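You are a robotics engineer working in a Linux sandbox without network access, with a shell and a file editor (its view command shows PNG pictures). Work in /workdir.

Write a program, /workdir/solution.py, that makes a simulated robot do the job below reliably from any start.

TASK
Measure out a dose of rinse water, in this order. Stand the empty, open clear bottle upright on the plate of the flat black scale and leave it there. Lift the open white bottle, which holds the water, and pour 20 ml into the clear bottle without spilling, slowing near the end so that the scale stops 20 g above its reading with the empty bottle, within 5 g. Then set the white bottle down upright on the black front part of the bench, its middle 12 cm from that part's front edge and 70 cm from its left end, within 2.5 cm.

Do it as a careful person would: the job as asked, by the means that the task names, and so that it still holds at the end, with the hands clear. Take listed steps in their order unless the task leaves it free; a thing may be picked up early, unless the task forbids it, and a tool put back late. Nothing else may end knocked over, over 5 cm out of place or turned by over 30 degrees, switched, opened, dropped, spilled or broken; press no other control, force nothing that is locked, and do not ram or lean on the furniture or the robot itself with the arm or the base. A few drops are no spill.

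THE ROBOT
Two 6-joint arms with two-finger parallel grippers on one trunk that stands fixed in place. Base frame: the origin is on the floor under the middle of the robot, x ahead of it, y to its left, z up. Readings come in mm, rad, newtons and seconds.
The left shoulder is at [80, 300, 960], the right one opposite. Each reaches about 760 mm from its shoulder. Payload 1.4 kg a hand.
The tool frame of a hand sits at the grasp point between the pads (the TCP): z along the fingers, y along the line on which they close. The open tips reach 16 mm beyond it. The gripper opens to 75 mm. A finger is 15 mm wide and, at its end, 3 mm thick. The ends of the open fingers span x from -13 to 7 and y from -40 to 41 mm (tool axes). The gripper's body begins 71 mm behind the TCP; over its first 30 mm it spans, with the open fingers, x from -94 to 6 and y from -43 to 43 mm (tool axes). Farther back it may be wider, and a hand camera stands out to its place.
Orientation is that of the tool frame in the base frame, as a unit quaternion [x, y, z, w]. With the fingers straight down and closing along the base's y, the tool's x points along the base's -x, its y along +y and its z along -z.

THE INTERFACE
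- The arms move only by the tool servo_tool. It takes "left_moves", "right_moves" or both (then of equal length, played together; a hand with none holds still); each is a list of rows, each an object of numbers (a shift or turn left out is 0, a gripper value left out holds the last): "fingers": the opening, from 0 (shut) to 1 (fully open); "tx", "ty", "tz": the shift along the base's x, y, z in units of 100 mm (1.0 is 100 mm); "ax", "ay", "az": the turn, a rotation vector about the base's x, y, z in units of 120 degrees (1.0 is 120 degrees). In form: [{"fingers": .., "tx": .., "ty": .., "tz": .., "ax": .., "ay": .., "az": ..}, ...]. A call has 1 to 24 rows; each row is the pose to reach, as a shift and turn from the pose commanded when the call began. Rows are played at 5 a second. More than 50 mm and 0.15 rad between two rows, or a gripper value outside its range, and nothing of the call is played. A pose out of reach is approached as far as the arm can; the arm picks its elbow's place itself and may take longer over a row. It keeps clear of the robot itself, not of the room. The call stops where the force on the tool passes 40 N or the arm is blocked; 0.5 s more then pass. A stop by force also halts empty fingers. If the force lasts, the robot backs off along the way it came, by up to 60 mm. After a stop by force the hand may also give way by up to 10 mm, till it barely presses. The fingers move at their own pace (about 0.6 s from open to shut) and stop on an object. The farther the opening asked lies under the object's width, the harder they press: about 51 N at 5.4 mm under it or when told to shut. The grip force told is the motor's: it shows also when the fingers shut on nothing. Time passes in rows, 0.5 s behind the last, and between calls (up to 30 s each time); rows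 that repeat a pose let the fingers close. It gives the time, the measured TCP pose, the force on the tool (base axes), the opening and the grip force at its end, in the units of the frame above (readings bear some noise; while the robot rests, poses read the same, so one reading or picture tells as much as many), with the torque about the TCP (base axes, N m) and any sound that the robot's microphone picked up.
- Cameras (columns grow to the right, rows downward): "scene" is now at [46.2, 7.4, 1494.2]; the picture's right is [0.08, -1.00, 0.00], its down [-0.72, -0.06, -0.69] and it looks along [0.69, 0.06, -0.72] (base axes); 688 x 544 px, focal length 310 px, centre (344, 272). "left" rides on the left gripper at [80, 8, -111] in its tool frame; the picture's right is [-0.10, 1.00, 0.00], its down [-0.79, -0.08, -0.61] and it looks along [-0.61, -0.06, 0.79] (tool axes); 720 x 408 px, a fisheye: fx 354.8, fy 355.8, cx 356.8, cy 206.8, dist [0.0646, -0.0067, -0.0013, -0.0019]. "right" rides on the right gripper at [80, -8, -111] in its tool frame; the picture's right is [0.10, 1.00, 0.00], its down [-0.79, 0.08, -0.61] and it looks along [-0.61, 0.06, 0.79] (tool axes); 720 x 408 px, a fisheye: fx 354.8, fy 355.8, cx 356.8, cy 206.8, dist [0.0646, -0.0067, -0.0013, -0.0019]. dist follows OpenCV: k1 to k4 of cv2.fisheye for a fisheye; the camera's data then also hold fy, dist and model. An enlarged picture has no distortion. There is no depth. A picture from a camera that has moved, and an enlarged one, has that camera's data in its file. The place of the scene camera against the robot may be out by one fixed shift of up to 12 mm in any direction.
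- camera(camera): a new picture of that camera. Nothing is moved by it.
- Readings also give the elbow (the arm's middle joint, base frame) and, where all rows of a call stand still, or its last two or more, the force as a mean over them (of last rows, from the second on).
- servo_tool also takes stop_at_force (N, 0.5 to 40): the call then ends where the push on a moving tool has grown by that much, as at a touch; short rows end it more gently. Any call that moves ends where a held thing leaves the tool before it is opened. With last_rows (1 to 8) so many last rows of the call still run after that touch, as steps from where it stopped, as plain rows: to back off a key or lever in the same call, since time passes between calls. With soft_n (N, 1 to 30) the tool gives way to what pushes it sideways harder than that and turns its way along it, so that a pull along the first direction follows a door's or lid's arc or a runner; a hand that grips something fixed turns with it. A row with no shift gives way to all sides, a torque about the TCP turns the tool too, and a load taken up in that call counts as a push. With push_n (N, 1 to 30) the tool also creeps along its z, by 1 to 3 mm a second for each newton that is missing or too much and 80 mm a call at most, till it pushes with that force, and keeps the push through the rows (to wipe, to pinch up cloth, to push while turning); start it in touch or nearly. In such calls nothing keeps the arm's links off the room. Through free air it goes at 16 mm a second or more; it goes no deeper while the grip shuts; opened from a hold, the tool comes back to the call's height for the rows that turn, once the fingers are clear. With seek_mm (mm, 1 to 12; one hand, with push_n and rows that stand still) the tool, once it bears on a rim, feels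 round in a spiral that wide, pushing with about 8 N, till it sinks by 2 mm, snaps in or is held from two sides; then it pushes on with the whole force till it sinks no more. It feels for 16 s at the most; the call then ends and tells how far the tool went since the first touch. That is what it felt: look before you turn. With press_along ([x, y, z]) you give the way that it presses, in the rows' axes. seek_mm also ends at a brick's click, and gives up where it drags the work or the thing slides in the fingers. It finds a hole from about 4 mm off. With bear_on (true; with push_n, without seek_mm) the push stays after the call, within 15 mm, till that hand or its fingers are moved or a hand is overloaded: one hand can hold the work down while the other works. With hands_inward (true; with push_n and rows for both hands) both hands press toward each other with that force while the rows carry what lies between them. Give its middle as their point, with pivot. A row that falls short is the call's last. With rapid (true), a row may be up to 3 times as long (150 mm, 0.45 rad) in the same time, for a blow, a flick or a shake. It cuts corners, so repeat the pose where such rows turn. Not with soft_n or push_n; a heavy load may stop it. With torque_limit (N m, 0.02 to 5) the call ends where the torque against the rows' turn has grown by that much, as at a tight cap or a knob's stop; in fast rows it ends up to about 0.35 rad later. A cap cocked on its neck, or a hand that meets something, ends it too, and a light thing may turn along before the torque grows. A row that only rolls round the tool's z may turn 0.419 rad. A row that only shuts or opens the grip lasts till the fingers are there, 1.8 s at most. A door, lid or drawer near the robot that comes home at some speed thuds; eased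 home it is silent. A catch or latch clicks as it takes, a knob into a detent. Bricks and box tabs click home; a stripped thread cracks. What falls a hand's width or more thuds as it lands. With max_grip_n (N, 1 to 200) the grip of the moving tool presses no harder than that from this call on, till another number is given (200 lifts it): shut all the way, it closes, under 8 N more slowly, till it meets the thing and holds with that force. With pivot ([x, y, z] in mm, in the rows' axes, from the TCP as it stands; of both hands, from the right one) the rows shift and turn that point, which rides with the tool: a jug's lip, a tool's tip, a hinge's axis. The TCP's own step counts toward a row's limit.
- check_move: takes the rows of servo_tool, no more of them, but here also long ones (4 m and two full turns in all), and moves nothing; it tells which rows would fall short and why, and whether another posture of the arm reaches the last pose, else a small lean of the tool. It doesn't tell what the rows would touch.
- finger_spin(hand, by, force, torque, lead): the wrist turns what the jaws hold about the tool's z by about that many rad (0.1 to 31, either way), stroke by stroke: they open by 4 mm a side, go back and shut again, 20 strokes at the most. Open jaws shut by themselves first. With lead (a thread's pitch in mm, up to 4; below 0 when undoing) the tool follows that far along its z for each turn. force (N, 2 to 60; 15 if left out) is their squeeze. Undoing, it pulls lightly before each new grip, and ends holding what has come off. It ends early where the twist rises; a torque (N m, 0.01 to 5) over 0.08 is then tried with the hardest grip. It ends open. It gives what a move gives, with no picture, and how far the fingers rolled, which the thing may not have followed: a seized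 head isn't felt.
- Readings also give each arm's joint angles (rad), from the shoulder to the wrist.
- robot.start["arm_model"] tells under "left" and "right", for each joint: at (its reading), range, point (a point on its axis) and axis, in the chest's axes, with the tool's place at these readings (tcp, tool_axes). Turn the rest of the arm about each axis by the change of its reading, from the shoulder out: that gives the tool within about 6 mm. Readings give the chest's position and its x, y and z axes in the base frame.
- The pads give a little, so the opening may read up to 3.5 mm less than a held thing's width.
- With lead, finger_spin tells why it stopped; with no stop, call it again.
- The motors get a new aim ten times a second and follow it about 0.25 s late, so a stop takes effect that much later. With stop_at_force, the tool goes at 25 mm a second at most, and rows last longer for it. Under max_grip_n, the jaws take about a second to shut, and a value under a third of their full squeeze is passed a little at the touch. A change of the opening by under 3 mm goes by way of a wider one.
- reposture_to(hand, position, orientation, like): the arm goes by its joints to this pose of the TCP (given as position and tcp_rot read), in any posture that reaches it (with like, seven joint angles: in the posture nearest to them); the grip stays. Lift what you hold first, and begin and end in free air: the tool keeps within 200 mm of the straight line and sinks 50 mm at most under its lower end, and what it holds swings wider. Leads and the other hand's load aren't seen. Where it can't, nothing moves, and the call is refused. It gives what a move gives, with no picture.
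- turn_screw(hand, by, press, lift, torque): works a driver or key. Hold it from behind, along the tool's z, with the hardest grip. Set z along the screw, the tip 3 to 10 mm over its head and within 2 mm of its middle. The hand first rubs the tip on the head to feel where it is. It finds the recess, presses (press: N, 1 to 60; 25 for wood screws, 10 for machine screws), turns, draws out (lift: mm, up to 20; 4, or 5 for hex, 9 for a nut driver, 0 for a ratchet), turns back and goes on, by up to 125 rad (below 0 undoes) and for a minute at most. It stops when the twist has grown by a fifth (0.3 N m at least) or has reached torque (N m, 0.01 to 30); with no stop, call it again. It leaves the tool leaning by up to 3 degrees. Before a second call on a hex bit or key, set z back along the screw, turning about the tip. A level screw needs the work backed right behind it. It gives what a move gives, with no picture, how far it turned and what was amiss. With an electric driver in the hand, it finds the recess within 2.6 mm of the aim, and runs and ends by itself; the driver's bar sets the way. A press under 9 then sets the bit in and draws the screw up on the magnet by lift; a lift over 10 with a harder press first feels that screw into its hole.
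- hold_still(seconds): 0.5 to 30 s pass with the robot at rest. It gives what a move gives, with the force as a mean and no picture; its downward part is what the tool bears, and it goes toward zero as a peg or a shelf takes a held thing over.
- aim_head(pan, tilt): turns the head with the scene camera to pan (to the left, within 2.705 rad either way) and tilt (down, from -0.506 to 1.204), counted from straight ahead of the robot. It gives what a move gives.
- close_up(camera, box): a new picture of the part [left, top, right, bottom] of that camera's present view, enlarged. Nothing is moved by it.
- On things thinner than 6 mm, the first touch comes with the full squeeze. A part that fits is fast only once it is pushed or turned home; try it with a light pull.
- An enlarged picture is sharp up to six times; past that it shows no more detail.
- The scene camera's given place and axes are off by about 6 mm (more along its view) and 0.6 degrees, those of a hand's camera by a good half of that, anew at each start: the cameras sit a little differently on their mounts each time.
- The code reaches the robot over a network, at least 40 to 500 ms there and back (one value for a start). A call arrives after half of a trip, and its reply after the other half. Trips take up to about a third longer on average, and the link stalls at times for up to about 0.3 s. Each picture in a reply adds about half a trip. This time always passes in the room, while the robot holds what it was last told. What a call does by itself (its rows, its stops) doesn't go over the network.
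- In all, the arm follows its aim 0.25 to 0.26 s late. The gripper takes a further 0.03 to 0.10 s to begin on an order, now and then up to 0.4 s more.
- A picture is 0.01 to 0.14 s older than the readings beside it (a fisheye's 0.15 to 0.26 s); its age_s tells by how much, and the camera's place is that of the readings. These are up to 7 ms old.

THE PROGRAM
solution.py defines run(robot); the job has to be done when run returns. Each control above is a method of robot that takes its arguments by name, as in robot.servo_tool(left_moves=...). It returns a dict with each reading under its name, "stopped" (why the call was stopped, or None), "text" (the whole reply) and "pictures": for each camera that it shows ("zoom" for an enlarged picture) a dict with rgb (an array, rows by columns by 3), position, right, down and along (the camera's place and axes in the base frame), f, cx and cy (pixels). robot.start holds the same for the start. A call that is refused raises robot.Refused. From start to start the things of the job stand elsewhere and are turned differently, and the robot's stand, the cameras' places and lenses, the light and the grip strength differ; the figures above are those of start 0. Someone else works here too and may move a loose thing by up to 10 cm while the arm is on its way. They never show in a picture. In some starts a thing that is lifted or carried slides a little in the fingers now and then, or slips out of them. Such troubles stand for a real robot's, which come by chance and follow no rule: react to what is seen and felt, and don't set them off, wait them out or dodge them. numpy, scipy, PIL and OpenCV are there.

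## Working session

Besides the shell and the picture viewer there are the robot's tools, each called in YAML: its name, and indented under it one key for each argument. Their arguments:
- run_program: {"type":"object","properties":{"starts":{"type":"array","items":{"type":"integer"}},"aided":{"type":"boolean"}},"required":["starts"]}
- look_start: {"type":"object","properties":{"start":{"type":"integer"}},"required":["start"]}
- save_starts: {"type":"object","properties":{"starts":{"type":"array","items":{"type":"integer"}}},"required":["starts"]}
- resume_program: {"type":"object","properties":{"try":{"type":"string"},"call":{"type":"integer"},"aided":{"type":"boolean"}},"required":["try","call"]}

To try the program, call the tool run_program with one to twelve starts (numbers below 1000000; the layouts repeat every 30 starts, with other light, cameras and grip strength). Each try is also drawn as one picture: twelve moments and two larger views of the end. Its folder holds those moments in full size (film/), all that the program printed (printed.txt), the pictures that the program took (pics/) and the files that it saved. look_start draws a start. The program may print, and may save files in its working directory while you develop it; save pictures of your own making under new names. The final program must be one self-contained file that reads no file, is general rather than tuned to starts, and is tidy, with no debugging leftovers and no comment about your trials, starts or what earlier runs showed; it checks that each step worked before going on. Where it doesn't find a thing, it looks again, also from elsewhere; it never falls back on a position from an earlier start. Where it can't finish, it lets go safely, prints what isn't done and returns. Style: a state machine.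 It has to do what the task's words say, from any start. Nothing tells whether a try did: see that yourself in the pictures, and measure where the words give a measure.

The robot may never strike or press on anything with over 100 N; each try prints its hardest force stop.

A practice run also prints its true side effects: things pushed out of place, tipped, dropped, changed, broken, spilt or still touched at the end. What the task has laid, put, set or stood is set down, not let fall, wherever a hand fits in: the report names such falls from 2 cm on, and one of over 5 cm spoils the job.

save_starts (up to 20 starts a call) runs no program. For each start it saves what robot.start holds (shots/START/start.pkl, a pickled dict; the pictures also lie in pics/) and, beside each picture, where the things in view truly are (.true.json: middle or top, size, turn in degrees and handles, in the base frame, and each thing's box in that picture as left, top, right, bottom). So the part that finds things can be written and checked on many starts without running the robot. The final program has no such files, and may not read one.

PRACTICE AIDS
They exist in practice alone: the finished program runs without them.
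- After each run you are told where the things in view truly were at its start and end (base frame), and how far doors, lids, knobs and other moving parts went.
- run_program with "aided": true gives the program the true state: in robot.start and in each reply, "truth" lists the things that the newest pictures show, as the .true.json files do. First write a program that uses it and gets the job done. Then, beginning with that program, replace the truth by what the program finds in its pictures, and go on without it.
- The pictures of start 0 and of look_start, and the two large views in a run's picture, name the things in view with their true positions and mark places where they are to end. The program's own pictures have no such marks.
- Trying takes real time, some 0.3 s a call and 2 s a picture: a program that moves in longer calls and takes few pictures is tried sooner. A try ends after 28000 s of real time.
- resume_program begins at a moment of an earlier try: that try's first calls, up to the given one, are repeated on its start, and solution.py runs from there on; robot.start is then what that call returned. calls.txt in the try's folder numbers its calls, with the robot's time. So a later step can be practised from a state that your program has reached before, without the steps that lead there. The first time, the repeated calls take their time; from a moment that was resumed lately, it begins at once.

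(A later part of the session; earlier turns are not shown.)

```bash
cd /workdir && cat dev/logs.py dev/V.py && cat dev/q22.py && cat dev/s3.py && cat dev/mock.py
```

```text
import pickle,cv2,numpy as np
def read(run):
    out=[]
    with open(f'/workdir/runs/{run}/log.pkl','rb') as f:
        while True:
            try: out.append(pickle.load(f))
            except EOFError: break
    st={}; T={}
    for i,e in enumerate(out):
        st={**st,**e['reply']}; T={**T,**e['reply'].get('truth',{})}; e['state']=st; e['T']=T; e['i']=i
    return out
def pic(e,c=None):
    P=e['reply']['pics']; p=dict(P[c] if c else list(P.values())[0]); p['rgb']=cv2.imdecode(np.frombuffer(p['rgb'],np.uint8),1)[:,:,::-1].copy(); return p
def pics(log,*tags): return [e for e in log[1:] if e['reply']['pics'] and (not tags or e['tag'] in tags)]
import sys,time,json,pickle; sys.path.insert(0,'/workdir/dev')
for f in ('a_base','b1_scale','b2_fit'): exec(open(f'/workdir/src/{f}.py').read())
import os
for f in ('b3_see',):
    if os.path.exists(f'/workdir/src/{f}.py'): exec(open(f'/workdir/src/{f}.py').read())
from logs import *; from mont import mont
np.set_printoptions(precision=1,suppress=True,linewidth=200)
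CLEAR,WHITE=CLEAR_BOTTLE,WHITE_BOTTLE
NAME={id(CLEAR):'clear spray bottle',id(WHITE):'alcohol refill bottle'}
def tfoot(e,b):
    t=e['T'][NAME[id(b)]]; return np.array([*t['centre'][:2],t['foot_top_z'][0]])
def toolpose(e,h):
    S=e['state']; return np.array(S[h+'_position']), Rotation.from_quat(S[h+'_tcp_rot']).as_matrix()
def toolpic(e,h):
    p=Picture(pic(e)); P,R=toolpose(e,h)
    p.origin=R.T@(p.origin-P); p.axes=p.axes@R; return p
def draw(p,marks,k=1,im=None,col=(0,255,0),gamma=1):
    if im is None:
        im=cv2.resize(np.ascontiguousarray(p.rgb[:,:,::-1]),None,fx=k,fy=k,interpolation=cv2.INTER_CUBIC); im=(255*(im/255)**gamma).astype(np.uint8)
    a=(p.project(marks[:,0])+.5)*k-.5; d=unit(p.project(marks[:,0]+.1*marks[:,1])-p.project(marks[:,0]))
    for q,v in zip(a,d):
        if np.abs(q).max()<5000:
            cv2.circle(im,tuple(np.round(q*16).astype(int)),20,col,-1,cv2.LINE_AA,4)
    return im
def moved(marks,R,t):
    m=marks@R.T; m[:,0]+=t; return m
def free5(p,foot,pivot,xy,z,deg):
    r=unit((foot-p.origin)*[1,1,0]); s=np.cross(UP,r); d=np.linalg.norm((foot-p.origin)[:2])
    return [slide(xy*r),swing(p,UP,np.degrees(xy/d),p.origin),slide(z*UP),swing(p,r,deg,pivot),swing(p,s,deg,pivot)]
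import pickle,sys,numpy as np,glob
np.set_printoptions(precision=1,suppress=True,linewidth=200,formatter={'float':lambda x:'%6.1f'%x})
o=[a for a in pickle.load(open(f'/workdir/runs/{sys.argv[1]}/lips.pkl','rb')) if a['k']=='tilt' and a['t']>60 and a['i']<260]
for a,b in zip(o,o[1:]):
    print(b['i'],'%.1f'%b['t'],b['who'][:4],'daim',1000*(b['aim']-a['aim']),'dq',1000*(b['q']-a['q']),'lead',1000*(b['aim']-b['q']),'miss',b['miss'])
print(o[-1]['q']*57.3)
from V import *
L=read(sys.argv[1]); ims=[]
for i in map(int,sys.argv[2:]): ims.append(pic(L[i])['rgb'][::-1,::-1,::-1][160:600,170:550])
mont([np.ascontiguousarray(i) for i in ims],5,h=340,out='/workdir/v/a.png')
"""logic and reach test: frictionless arms with a random skew, vision replaced by truth seen through the believed cameras"""
import sys,pickle,json,numpy as np,os,io,contextlib
sys.path.insert(0,'/workdir/dev')
from scipy.spatial.transform import Rotation as Rot
np.set_printoptions(precision=1,suppress=True,linewidth=200)
UP=np.array([0,0,1.])
class Mock:
    class Refused(Exception): pass
    def __init__(s,n,G,seed,move=0):
        s.G=G; s.rng=rng=np.random.default_rng(seed*100+n); s.start=pickle.load(open(f'/workdir/shots/{n}/start.pkl','rb'))
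        T={t['name']:t for t in json.load(open(f'/workdir/shots/{n}/pics/000_scene.true.json'))['things']}
        s.B={h:[np.array([*T[k]['centre'][:2],760.]),UP.copy()] for h,k in(('left','clear spray bottle'),('right','alcohol refill bottle'))}
        s.disp=np.array(T['parcel scale pan']['top'])-[98,0,0]; s.goal=np.array(T['repair bench']['top'])+[-330,-100,0]
        s.L=G['Link'](s); s.A=s.L.arms; s.q={h:a.joints() for h,a in s.A.items()}; s.w={'left':75,'right':75}; s.held={}
        s.skew={h:Rot.from_rotvec(np.radians(rng.uniform(2,6))*G['unit'](rng.normal(size=3))).as_matrix() for h in s.q}
        s.off={h:rng.normal(0,5,3) for h in s.q}; s.shift=rng.normal(0,4,3); s.clock=0; s.water=0; s.cmd=dict(s.q); s.notes=[]; s.lip=[]; s.gap=1e9; s.pics=0; s.move=move; s.moved=set(); s.miss=0
        inv=G['Arm'].inverse; fol=G['Arm'].follow
        def follow(a,poses,weight=None):
            q=a.joints()
            for p in poses: q,m=inv(a,*p,q); s.miss=max(s.miss,m); (m>4) and s.notes.append(f'miss {a.side} {m:.0f} at {p[0]}')
            return fol(a,poses,None)
        G['Arm'].follow=follow; G['Arm'].FRICTION=np.zeros(6); G['Arm'].FRICTION_PER_REACH=np.zeros(6)
        def fit(sh,pic,foot,up,fr,*o_):
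            o,ax=s.cam; b=s.B['left' if sh is G['CLEAR_BOTTLE'] else 'right']; F,U=b
            if sh is G['WHITE_MOUTH']: F=F+150*U
            M=pic.axes.T@ax; F=pic.origin+M@(F-o); U=M@U; s.clock+=.8
            if s.last=='scene': F=pic.on_level(pic.project(F),foot[2]); U=UP
            if not pic.contains(pic.project(F+sh.height*.9*U)): s.notes.append(f'out of view {s.last} {sh.height}')
            lim=2.4*np.linalg.norm(np.array(fr)[:,:3]+np.cross(np.array(fr)[:,3:],foot-pic.origin),axis=1).max()+6
            if np.linalg.norm(F-foot)>lim*1.3: return foot,up,.1
            return F,U,.9
        G['Shape'].fit=fit; G['find_fingers']=lambda *a:np.zeros(3); G['find_goal']=lambda p:s.goal+s.shift*[1,1,0]
        G['find_displays']=lambda *a:[(s.disp+s.shift*[1,1,0],0.)]; G['read_display']=lambda *a:int(round((38+s.water+rng.normal(0,.5))*('left' not in s.held and s.B['left'][0][2]>770)))
    def true(s,h):
        p,R,_=s.A[h].forward(s.q[h]); return p+s.off[h],R@s.skew[h]
    def tick(s,dt):
        s.clock+=dt; F,U=s.B['right']; t=np.degrees(np.arccos(min(1,U[2]))); ex=12*(t-78.5)-s.water
        if ex>0:
            s.water+=ex*(1-np.exp(-dt/5.5)); d=s.G['unit'](-UP+U*U[2]); s.lip.append(F+150*U+11*d-s.B['left'][0]-179.8*UP)
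    def rep(s,**k):
        r=dict(stopped=None,clock=s.clock,pictures={},**k); s.tick(.3)
        for h in s.q:
            q=s.q[h]; r.update({h+'_position':s.A[h].forward(q)[0],h+'_joint angles':list(np.insert(q,2,0)),h+'_gripper_width':s.w[h],h+'_grasp_force':0})
        return r
    def level(s,f): return 778 if abs(f[0]-s.disp[0]-98)<90 and abs(f[1]-s.disp[1])<85 else 760
    def servo_tool(s,left_moves=None,right_moves=None,**k):
        h,rows=('left',left_moves) if left_moves else ('right',right_moves); A=s.A[h]; assert 1<=len(rows)<=24
        p,R,_=A.forward(s.cmd[h]); a,Am=p,R
        for r in rows:
            b=p+100*np.array([r.get(x,0) for x in('tx','ty','tz')]); Bm=Rot.from_rotvec(np.radians(120)*np.array([r.get(x,0) for x in('ax','ay','az')])).as_matrix()@R
            assert np.linalg.norm(b-a)<50 and Rot.from_matrix(Bm@Am.T).magnitude()<.15
            a,Am=b,Bm; s.q[h]=s.cmd[h]=A.inverse(a,Am,s.cmd[h])[0]; P,Q=s.true(h)
            if h in s.held:
                f,u=s.held[h]; F=P+Q@f; sink=s.level(F)-F[2]
                if sink>0 and (Q@u)[2]>.9: s.q[h]=A.inverse(a+sink*UP,Am,s.cmd[h])[0]; P,Q=s.true(h)
                s.B[h]=[P+Q@f,Q@u]
            elif s.move and h not in s.moved and np.linalg.norm((P-s.B[h][0])[:2])<s.move:
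                s.moved.add(h); s.B[h][0]=s.B[h][0]+100*s.G['heading'](s.rng.uniform(-20,200)*(1 if h=='left' else -1)); s.notes.append(f'moved {h} to {s.B[h][0]}')
            for g,(F,U) in s.B.items():
                if g in s.held and g==h: continue
                for pt in ([0,39,16],[0,-39,16],[80,0,-111],[-94,0,-71],[0,0,-71]):
                    v=P+Q@pt-F; z=v@U; rad=np.linalg.norm(v-z*U); S=s.G['CLEAR_BOTTLE' if g=='left' else 'WHITE_BOTTLE']
                    if z<S.height+5: s.gap=min(s.gap,rad-np.interp(z,S.profile[:,1],S.profile[:,0]))
            s.tick(.2)
        s.tick(.5); f=rows[-1].get('fingers'); P,Q=s.true(h)
        if f==0:
            F,U=s.B[h]; v=Q.T@(F+(110 if h=='left' else 76)*U-P); s.notes.append(f'grip {h} {v}') if np.linalg.norm(v-[0,0,4*(h=='right')])>3 else 0
            s.w[h]=66 if np.linalg.norm(v)<20 else 0
            if s.w[h]: s.held[h]=(Q.T@(F-P),Q.T@U)
        elif f==1:
            s.w[h]=75
            if s.held.pop(h,None): F=s.B[h][0]; s.B[h]=[np.array([*F[:2],s.level(F)]),UP]; (F[2]-s.level(F)>2) and s.notes.append(f'drop {F[2]-s.level(F):.0f}')
        return s.rep()
    def hold_still(s,seconds): s.tick(seconds); return s.rep()
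    def aim_head(s,**k): return s.rep()
    def view(s,c):
        d=dict(s.start['pictures'][c]); s.last=c; s.pics+=1
        if c=='scene': s.cam=(np.array(d['position'])-s.shift,s.L.lenses[c].axes); return d
        o,m=s.L.mounts[c]; p,R,_=s.A[c].forward(s.q[c]); P,Q=s.true(c); s.cam=(P+Q@o,m@Q.T); ax=m@R.T
        d.update(position=p+R@o,right=ax[0],down=ax[1],along=ax[2]); return d
    def camera(s,camera): r=s.rep(); r['pictures']={camera:s.view(camera)}; return r
    def close_up(s,camera,box):
        H,W=s.start['pictures'][camera]['rgb'].shape[:2]; assert 0<=box[0]<box[2]<=W and 0<=box[1]<box[3]<=H,box
        r=s.rep(); r['pictures']={'zoom':s.view(camera)}; return r
if __name__=='__main__':
    seed,move=int(sys.argv[1]),int(sys.argv[2]); src=open('/workdir/solution.py').read().split('# ---- dev')[0]
    for k,v in os.environ.items():
        if k.startswith('SUB'): src=src.replace(*v.split('=>'))
    for n in list(map(int,sys.argv[3:])) or range(30):
        G={'__name__':'x'}; exec(src,G); m=Mock(n,G,seed,move); out=io.StringIO()
        with contextlib.redirect_stdout(out): G['run'](m)
        lip=np.array(m.lip or [[0,0,0]]); notes=[x for x in m.notes if not x.startswith('miss')]+sorted([x for x in m.notes if x.startswith('miss')],key=lambda x:-float(x.split()[2]))[:1]
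        print(n,f'{m.clock:.0f}s {m.pics}p water {m.water:.1f} goal {np.linalg.norm(m.B["right"][0]-m.goal):.0f} gap {m.gap:.1f} lip',lip.mean(0),'; '.join(notes),'|',' / '.join(out.getvalue().splitlines()[:-1] if 'Poured' in out.getvalue() else out.getvalue().splitlines())[:300])
```

```bash
cd /workdir && cat src/a_base.py src/b1_scale.py src/b2_fit.py src/b3_see.py
```

```text
"""Measure out a dose of rinse water on a scale.

The left hand stands the clear bottle on the scale and then watches its mouth. The right hand
pours from the white bottle while the head's camera reads the display, and sets that bottle down
at its goal. Things are found by fitting their outlines to the edges in the pictures.
"""

from enum import Enum, auto

import cv2
import numpy as np
from scipy.spatial.transform import Rotation

UP = np.array([0.0, 0.0, 1.0])

# Sizes of the things of the job, in mm.
BENCH_Z = 760.0
PLATE_Z = 778.0
BENCH_LENGTH = 1200.0
BLACK_DEPTHS = (274.0, 260.0)  # of the front part: at its left end, and at its right end up to the mat
DISPLAY_SIZE = (24.4, 60.5)

# What the task asks for.
DOSE, DOSE_TOLERANCE = 20.0, 5.0
GOAL_FROM_FRONT = 120.0
GOAL_FROM_LEFT = 700.0


class Setback(Exception):
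    """A step did not work, but it may after tidying up and looking again."""


class Failure(Exception):
    """A step did not work, and trying again would do harm."""


# ---------------------------------------------------------------- geometry

def unit(v):
    return v / np.linalg.norm(v, axis=-1, keepdims=True)


def turn(vector):
    """The rotation matrix of a rotation vector."""
    return Rotation.from_rotvec(vector).as_matrix()


def turn_between(start, end):
    """The rotation vector that takes one orientation to another."""
    return Rotation.from_matrix(end @ start.T).as_rotvec()


def heading(degrees):
    a = np.radians(degrees)
    return np.array([np.cos(a), np.sin(a), 0.0])


def bearing(vector):
    return float(np.degrees(np.arctan2(vector[1], vector[0])))


def hand_axes(azimuth, pitch):
    """Tool axes for fingers that point along an azimuth, pitched down, and close level."""
    p = np.radians(pitch)
    z = heading(azimuth) * np.cos(p) - UP * np.sin(p)
    y = heading(azimuth + 90)
    return np.column_stack([np.cross(y, z), y, z])


class Picture:
    """A picture with its camera."""

    def __init__(self, data):
        self.rgb = np.asarray(data["rgb"])
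        self.height, self.width = self.rgb.shape[:2]
        self.origin = np.array(data["position"], float)
        rows = np.array([data["right"], data["down"], data["along"]], float)
        self.axes = Rotation.from_matrix(rows).as_matrix()
        self.focal = np.array([data["f"], data.get("fy", data["f"])], float)
        self.centre = np.array([data["cx"], data["cy"]], float) - 0.5
        self.fisheye = data["dist"] if data.get("model") == "fisheye" else None
        self.seen = np.ones((self.height, self.width), np.float32)

    def project(self, points):
        local = (np.asarray(points, float) - self.origin) @ self.axes.T
        if self.fisheye is None:
            return self.centre + self.focal * local[..., :2] / np.maximum(local[..., 2:], 1.0)
        off = np.maximum(np.linalg.norm(local[..., :2], axis=-1, keepdims=True), 1e-9)
        angle = np.arctan2(off, local[..., 2:])
        bent = angle * (1 + sum(k * angle ** (2 * i + 2) for i, k in enumerate(self.fisheye)))
        return self.centre + self.focal * local[..., :2] / off * bent

    def on_level(self, pixels, z):
        """Where the rays through pixels meet the level plane at height z."""
        flat = (np.asarray(pixels, float) - self.centre) / self.focal
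        rays = np.concatenate([flat, np.ones_like(flat[..., :1])], axis=-1) @ self.axes
        return self.origin + rays * (z - self.origin[2]) / rays[..., 2:]

    def contains(self, pixels, margin=0):
        return np.all((pixels >= margin) & (pixels <= np.array([self.width, self.height]) - 1 - margin), axis=-1)

    def hide(self, corners, margin):
        """Leave what lies within a polygon, and so many mm round it, out of all fitting."""
        border = np.linspace(corners, np.roll(corners, -1, axis=0), 6, axis=1).reshape(-1, 3)
        polygon = np.clip(self.project(border), -8000, 8000).astype(np.int32)
        cv2.fillPoly(self.seen, [polygon], 0)
        cv2.polylines(self.seen, [polygon], True, 0, max(1, int(2 * margin * self.pixels_per_mm(border))))

    def pixels_per_mm(self, points):
        return self.focal[0] / np.linalg.norm(points - self.origin, axis=-1).mean()

    def grey(self):
        return cv2.cvtColor(self.rgb, cv2.COLOR_RGB2GRAY).astype(np.float32)


def sample(image, pixels):
    """The image's values at an array of (column, row) places."""
    flat = np.asarray(pixels, np.float32).reshape(-1, 2)
    count = len(flat)
    flat = np.concatenate([flat, np.zeros((-count % 1024, 2), np.float32)]).reshape(-1, 1024, 2)
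    values = cv2.remap(image, flat, None, cv2.INTER_LINEAR, borderMode=cv2.BORDER_REPLICATE)
    return values.reshape(-1, *image.shape[2:])[:count].reshape(*np.shape(pixels)[:-1], *image.shape[2:])


# ---------------------------------------------------------------- the scale

def top_view(picture, image, middle, half, step, z, yaw=0.0):
    """The level z seen from above, far side up, and the place of each of its pixels."""
    ahead, aside = np.mgrid[half[0]:-half[0]:-step, half[1]:-half[1]:-step]
    places = [*middle[:2], z] + ahead[..., None] * heading(yaw) + aside[..., None] * heading(yaw + 90)
    return sample(image, picture.project(places)), places


def find_displays(picture, middle, half, step):
    """The middles and turns of bright oblongs on a darker ground that may be the scale's display, the likeliest first."""
    grey = picture.grey()
    view, places = top_view(picture, grey, middle, half, step, PLATE_Z)
    view[~picture.contains(picture.project(places))] = 0
    window, speck = (np.ones((int(size / step) | 1,) * 2, np.uint8) for size in (40, 3))
    bright, dark = cv2.dilate(cv2.erode(view, speck), window), cv2.erode(view, window)
    contours = []
    for level in (0.5, 0.75):
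        lit = ((view > dark + level * (bright - dark)) & (bright > dark + 50)).astype(np.uint8)
        contours += cv2.findContours(cv2.morphologyEx(lit, cv2.MORPH_OPEN, speck), cv2.RETR_LIST, cv2.CHAIN_APPROX_NONE)[0]
    found = []
    for contour in contours:
        rim = places[contour[:, 0, 1], contour[:, 0, 0], :2].astype(np.float32)
        centre, size, angle = cv2.minAreaRect(rim)
        misfit = np.abs(np.sort(size) + step - DISPLAY_SIZE).max()
        filled = cv2.contourArea(cv2.convexHull(rim)) > 0.8 * size[0] * size[1]
        if misfit < 7 and filled:
            yaw = (angle + (90 if size[0] < size[1] else 180)) % 180 - 90
            patch = top_view(picture, grey, centre, (20, 42), 1.0, PLATE_Z, yaw)[0]
            frame = np.concatenate([patch[0], patch[-1], patch[:, 0], patch[:, -1]])
            if np.percentile(frame, 75) < 0.7 * np.median(patch[10:-10, 14:-14]):
                found.append((misfit, yaw, *centre))
    return [(np.array([x, y, PLATE_Z]), yaw) for _, yaw, x, y in sorted(found)]


def oval(y, wide, high):
    a = np.linspace(0, 2 * np.pi, 25)
    square = (np.abs(np.cos(a)) ** 2.4 + np.abs(np.sin(a)) ** 2.4) ** (1 / 2.4)
    return np.column_stack([wide * np.cos(a) / square, y + high * np.sin(a) / square])


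SIX = [(3.4, -4.7), (2.3, -6.1), (0.3, -6.5), (-2.4, -5.2), (-3.6, -2), (-3.6, 2), (-2.6, 5.3), (0.2, 6.5),
       (2.9, 5.3), (3.8, 2.5), (2.9, -0.2), (0.4, -1.2), (-3.3, 0.6)]
FIGURES = [  # the strokes of 0 to 9, in mm from a figure's middle
    [oval(0, 3.8, 6.5)],
    [[(-3.2, -3.6), (0.8, -6.3), (0.8, 6.3)], [(-3.2, 6.4), (4.2, 6.4)]],
    [[(-3.6, -3.9), (-2.6, -5.6), (0, -6.4), (2.7, -5.6), (3.6, -3.2), (2.6, -0.8), (-2.4, 3.6), (-3.9, 6.3), (4, 6.3)]],
    [[(-3.6, -4.1), (-2.5, -5.7), (0, -6.4), (2.6, -5.6), (3.5, -3.4), (2.5, -1.2), (-0.6, -0.3), (2.8, 0.6),
      (3.9, 3), (2.8, 5.5), (0, 6.4), (-2.8, 5.6), (-3.9, 3.8)]],
    [[(2.3, 6.4), (2.3, -6.3), (1.4, -6.3), (-4.5, 3.2), (4.6, 3.2)]],
    [[(3.4, -6.3), (-2.9, -6.3), (-3.3, -0.4), (0.3, -1.6), (3, -0.4), (4, 2.4), (3, 5.3), (0, 6.4), (-2.6, 5.7), (-3.8, 4.1)]],
    [SIX],
    [[(-3.9, -6.3), (3.9, -6.3), (0.4, -0.3), (-1.2, 6.4)]],
    [oval(-3.4, 3.5, 3.1), oval(3.1, 3.9, 3.4)],
    [-np.array(SIX)],
]


def read_display(picture, centre, yaw):
    """The grams that the display shows, or None where they cannot be made out."""
    step, pitch = 0.25, 12.1
    view = top_view(picture, picture.grey(), centre, np.array(DISPLAY_SIZE) / 2, step, PLATE_Z, yaw)[0]
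    paper = float(np.percentile(view, 80))
    view = cv2.GaussianBlur(cv2.copyMakeBorder(view[3:, 3:-3], 11, 0, 23, 3, cv2.BORDER_CONSTANT, value=paper), None, 1.5)
    likeness = []
    for strokes in FIGURES:
        figure = np.full((67, 47), 255, np.uint8)
        lines = [np.round((np.array(s) / step + (23, 33)) * 16).astype(np.int32) for s in strokes]
        cv2.polylines(figure, lines, False, 0, 10, cv2.LINE_AA, 4)
        figure = cv2.GaussianBlur(figure.astype(np.float32), None, 2.0)
        likeness.append(cv2.matchTemplate(view, figure, cv2.TM_CCOEFF_NORMED)[8:23].max(axis=0))
    likeness = np.array(likeness)
    for count in (3, 2, 1):
        middles = DISPLAY_SIZE[1] / 2 - 3.7 - pitch * count / 2 + pitch * np.arange(count)
        cells = np.array([likeness[:, max(0, c - 5):c + 6].max(axis=1) for c in (middles / step - 3).astype(int)])
        if cells.max(axis=1).min() > 0.7:
            return int("".join(map(str, cells.argmax(axis=1))))
    return None


# ---------------------------------------------------------------- fitting outlines
#
# An outline is an array of marks. Each mark is a point on an edge and the direction across
# that edge toward its brighter side. A freedom is a way in which the outline may lie off its
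# expected place: a shift and a turn about the camera, each as large as is usual.

def edge_image(picture, blur):
    """The sharp part of the brightness slope, measured against the slopes nearby; nought where nothing is seen."""
    seen = picture.seen
    smooth = cv2.GaussianBlur(picture.rgb[..., 1] * seen, None, blur) / (cv2.GaussianBlur(seen, None, blur) + 1e-4)
    slope = np.dstack([cv2.Sobel(smooth, -1, 1, 0), cv2.Sobel(smooth, -1, 0, 1)]) * (seen * blur / 8)[..., None]
    power, broad = (slope ** 2).sum(axis=2), cv2.GaussianBlur(slope, None, 2.5 * blur + 2)
    sharp = np.clip(1 - (slope * broad).sum(axis=2) / (power + 1e-3), 0, 1)
    edges = slope * (1.3 * sharp * seen / np.sqrt(cv2.GaussianBlur(power, None, 1.5 * blur) + 4.0))[..., None]
    return np.pad(edges[1:-1, 1:-1], ((1, 1), (1, 1), (0, 0)))


def fit_outline(picture, outline, freedoms, coarse, fine, reversed_worth=-1.0):
    """The turn and shift that lay an outline best on the picture's edges, and how well (about 0 to 1).

    outline(eye) gives the marks as seen from eye. Many guesses are bred side by side while the
    picture's blur goes down from coarse to fine, both in mm at the outline. reversed_worth is how
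    much an edge counts whose darker side is the one that should be brighter."""
    random = np.random.default_rng(0)
    freedoms, eye = np.array(freedoms), picture.origin
    size = len(freedoms)

    def motions(guesses):
        twists = guesses @ freedoms
        rotations = turn(twists[:, 3:])
        return rotations, eye + np.einsum("nij,nj->ni", rotations, twists[:, :3] - eye)

    def pixels(guesses, points):
        rotations, shifts = motions(guesses)
        return picture.project(points @ rotations.transpose(0, 2, 1) + shifts[:, None])

    def agreement(guesses):
        slopes = np.einsum("nmk,mk->nm", sample(edges, pixels(guesses, points)), across)
        return np.maximum(np.where(slopes < 0, -reversed_worth * slopes, slopes), -0.3)

    def best_of(broods):
        flat = broods.reshape(-1, size)
        merits = (agreement(flat).mean(axis=1) - 0.008 * (flat ** 2).sum(axis=1)).reshape(broods.shape[:2])
        return broods[np.arange(len(broods)), merits.argmax(axis=1)][np.argsort(-merits.max(axis=1))]

    guesses = np.zeros((1, size))
    for stage, blur in enumerate(np.geomspace(coarse, fine, 5)):
        (rotation,), (shift,) = motions(guesses[:1])
        marks = outline(rotation.T @ (eye - shift))[::3 if stage == 0 else 1]
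        points, at = marks[:, 0], pixels(guesses[:1], marks[:, 0])[0]
        across = unit(pixels(guesses[:1], points + 0.1 * marks[:, 1])[0] - at)
        blur = max(0.8, blur * picture.pixels_per_mm(points @ rotation.T + shift))
        edges = edge_image(picture, blur)
        effect = ((pixels(guesses[0] + 0.01 * np.eye(size), points) - at) * across).sum(axis=2) / (0.01 * blur)
        stride = np.linalg.cholesky(np.linalg.inv(effect @ effect.T / len(points) + np.eye(size))).T
        if stage == 0:
            guesses = best_of(random.uniform(-2.2, 2.2, (60, int(np.clip(2 / np.linalg.det(stride), 10, 400)), size)))
        alike = np.linalg.norm((guesses[:, None] - guesses) @ np.linalg.inv(stride), axis=2) < 1.0
        guesses = guesses[~np.triu(alike, 1).any(axis=0)][:(60, 24, 10, 4, 2)[stage]]
        for scatter in (0.8, 0.5, 0.3) if stage < 4 else np.geomspace(0.6, 0.05, 8):
            steps = random.normal(0, scatter, (len(guesses), size * (4 + 3 * stage), size)) @ stride
            steps[:, 0] = 0
            guesses = best_of(guesses[:, None] + steps)
    (rotation,), (shift,) = motions(guesses[:1])
    at = pixels(guesses[:1], points)[0]
    in_view = (picture.contains(at) * sample(picture.seen, at)).sum()
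    return rotation, shift, float(agreement(guesses[:1]).sum() / max(in_view, 0.3 * len(points)))


def slide(shift):
    return np.concatenate([shift, np.zeros(3)])


def swing(picture, axis, degrees, pivot):
    rotation = axis * np.radians(degrees)
    return np.concatenate([np.cross(rotation, picture.origin - pivot), rotation])


def line_marks(start, end, brighter, count):
    points = np.linspace(start, end, 2 * count + 1)[1::2]
    return np.stack([points, np.broadcast_to(brighter, points.shape)], axis=1)


def around(radius, height, angle):
    return np.column_stack(np.broadcast_arrays(radius * np.cos(angle), radius * np.sin(angle), height))


class Shape:
    """A round thing: its profile as (radius, height) and its bright rings as (inner, outer, height).

    A fit whose quality passes `sure` is beyond what other things reach by chance. `reversed_worth` is
    for views from the side, where a shaded thing may be darker than what lies behind it."""

    def __init__(self, profile, rings, sure, spacing=3.0, reversed_worth=-1.0):
        self.profile, self.rings = np.array(profile, float), rings
        self.sure, self.spacing, self.reversed_worth = sure, spacing, reversed_worth
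        self.height, self.radius = self.profile[-1, 1], self.profile[:, 0].max()

    def outline(self, foot, up, eye):
        """The marks of the thing's edges, seen from eye."""
        level = (eye - foot) @ up
        toward = eye - foot - level * up
        distance = np.linalg.norm(toward)

        def spread(low, high, length):
            return np.linspace(low, high, 2 * int(round(length / self.spacing)) + 1)[1::2]

        def grazing(radius, height, lean):
            return np.arccos(np.clip((radius + np.tan(lean) * (height - level)) / distance, -1, 1))

        def arc(radius, height, angle, brighter):
            points = around(radius, height, angle)
            across = unit(np.cross(points - (distance, 0, level), around(1, 0, angle + np.pi / 2)))
            return np.stack([points, across * np.sign((across * brighter).sum(axis=1, keepdims=True))], axis=1)

        steps = np.diff(self.profile, axis=0)
        leans = [-1.57, *np.arctan2(-steps[:, 0], steps[:, 1]), 1.57]
        marks = []
        for corner, step, lean in zip(self.profile, steps, leans[1:]):
            radius, height = spread(corner, corner + step, np.linalg.norm(step)).T
            angle = grazing(radius, height, lean)
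            side = np.stack([around(radius, height, angle), -around(np.cos(lean), np.sin(lean), angle)], axis=1)
            marks.append(side[np.abs(np.cos(angle)) < 0.95])
        for (radius, height), below, above in zip(self.profile, leans, leans[1:]):
            first, last = grazing(radius, height, below), grazing(radius, height, max(above, below))
            angle, lean = spread(first, last, radius * abs(last - first)), (below + above) / 2
            marks.append(arc(radius, height, angle, -around(np.cos(lean), np.sin(lean), angle)))
        for inner, outer, height in self.rings:
            for radius, sign in ((inner, 1), (outer, -1)):
                angle = spread(0, np.pi, 0.6 * np.pi * radius)
                marks.append(arc(radius, height, angle, around(sign, 0, angle)))
        marks = np.concatenate(marks)
        marks = np.concatenate([marks, marks * [1, -1, 1]]) @ [toward / distance, np.cross(up, toward / distance), up]
        marks[:, 0] += foot
        return marks

    def fit(self, picture, foot, up, freedoms, *options):
        """The foot and the axis that fit the picture best, and how well."""
        rotation, shift, quality = fit_outline(picture, lambda eye: self.outline(foot, up, eye), freedoms, *options)
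        return rotation @ foot + shift, rotation @ up, quality


# ---------------------------------------------------------------- seeing the things

CLEAR_BOTTLE = Shape([(30.2, 0.4), (33.2, 4.7), (33.2, 138.8), (31.5, 147.6), (25.5, 155.4), (12.3, 162.3), (12.3, 179.8)],
                     [(19.4, 24, 2.5), (29.1, 32.7, 4.8)], sure=0.53)
WHITE_BOTTLE = Shape([(31.5, 0), (34.3, 3), (34.3, 104), (28.1, 121.6), (12.5, 133.8), (12.5, 150)],
                     [], sure=0.66, reversed_worth=0.3)
WHITE_MOUTH = Shape([(0, 0)], [(11.2, 12.4, 0)], sure=0.6, spacing=0.7)

# An open finger's outline as the hand's camera sees it, and the gripper's body, in tool axes.
FINGER = np.array([(-36, 37.5, -28.8), (-7.6, 37.5, 13), (6, 37.5, 16), (6, 41, 16), (6, 45, -6), (6, 62, -48), (6, 62, -59)])
GRIPPER_BODY = np.array([(6, -62, -59), (6, 62, -59), (6, 62, -110), (6, -62, -110)])


def across_floor(picture, foot, near_far, sideways):
    """The freedoms of a round thing on a level: toward the camera, and round it."""
    reach = (foot - picture.origin) * [1, 1, 0]
    return [slide(near_far * unit(reach)), swing(picture, UP, np.degrees(sideways / np.linalg.norm(reach)), picture.origin)]


def leaning(picture, degrees, pivot):
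    return [swing(picture, axis, degrees, pivot) for axis in np.eye(3)[:2]]


def find_goal(picture):
    """The goal on the black front part of the bench, measured from its front edge and left end, or None."""
    middle, left, ahead = np.array([400.0, 0.0, BENCH_Z]), heading(90), heading(0)
    corner, other = middle + BENCH_LENGTH / 2 * left, middle - BENCH_LENGTH / 2 * left
    far_corner, far_other = corner + BLACK_DEPTHS[0] * ahead, other + BLACK_DEPTHS[1] * ahead
    marks = np.concatenate([line_marks(corner, other, -ahead, 90),
                            line_marks(corner, far_corner, left, 45),
                            line_marks(other, far_other, -left, 45),
                            line_marks(far_corner, far_corner - 400 * left, ahead, 30),
                            line_marks(far_other, far_other + 500 * left, ahead, 30)])
    freedoms = [slide(70 * ahead), slide(90 * left), slide(8 * UP), swing(picture, UP, 3, middle),
                *leaning(picture, 1.0, picture.origin)]
    rotation, shift, quality = fit_outline(picture, lambda eye: marks, freedoms, 12, 2)
    goal = rotation @ (corner + GOAL_FROM_FRONT * ahead - GOAL_FROM_LEFT * left) + shift
    return picture.on_level(picture.project(goal), BENCH_Z) if quality > 0.7 else None


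def find_fingers(picture, place, axes):
    """How far the open fingers appear off their place in a picture of their camera; nought where they do not show."""
    marks = []
    for side in (1, -1):
        corners = place + FINGER * [1, side, 1] @ axes.T
        for start, end in zip(corners, corners[1:]):
            outward = side * unit(np.cross(end - start, start - picture.origin))
            marks.append(line_marks(start, end, outward, int(np.linalg.norm(end - start) / 2.2)))
    _, shift, quality = fit_outline(picture, lambda eye: np.concatenate(marks), [slide(4 * a) for a in axes.T], 2, 0.3)
    return shift if quality > 0.45 else np.zeros(3)


def hide_gripper(picture, place, axes):
    finger = np.vstack([FINGER, (-52, 37.5, -52)])
    for part in (finger, finger * [1, -1, 1], GRIPPER_BODY):
        picture.hide(place + part @ axes.T, 1.0)
```

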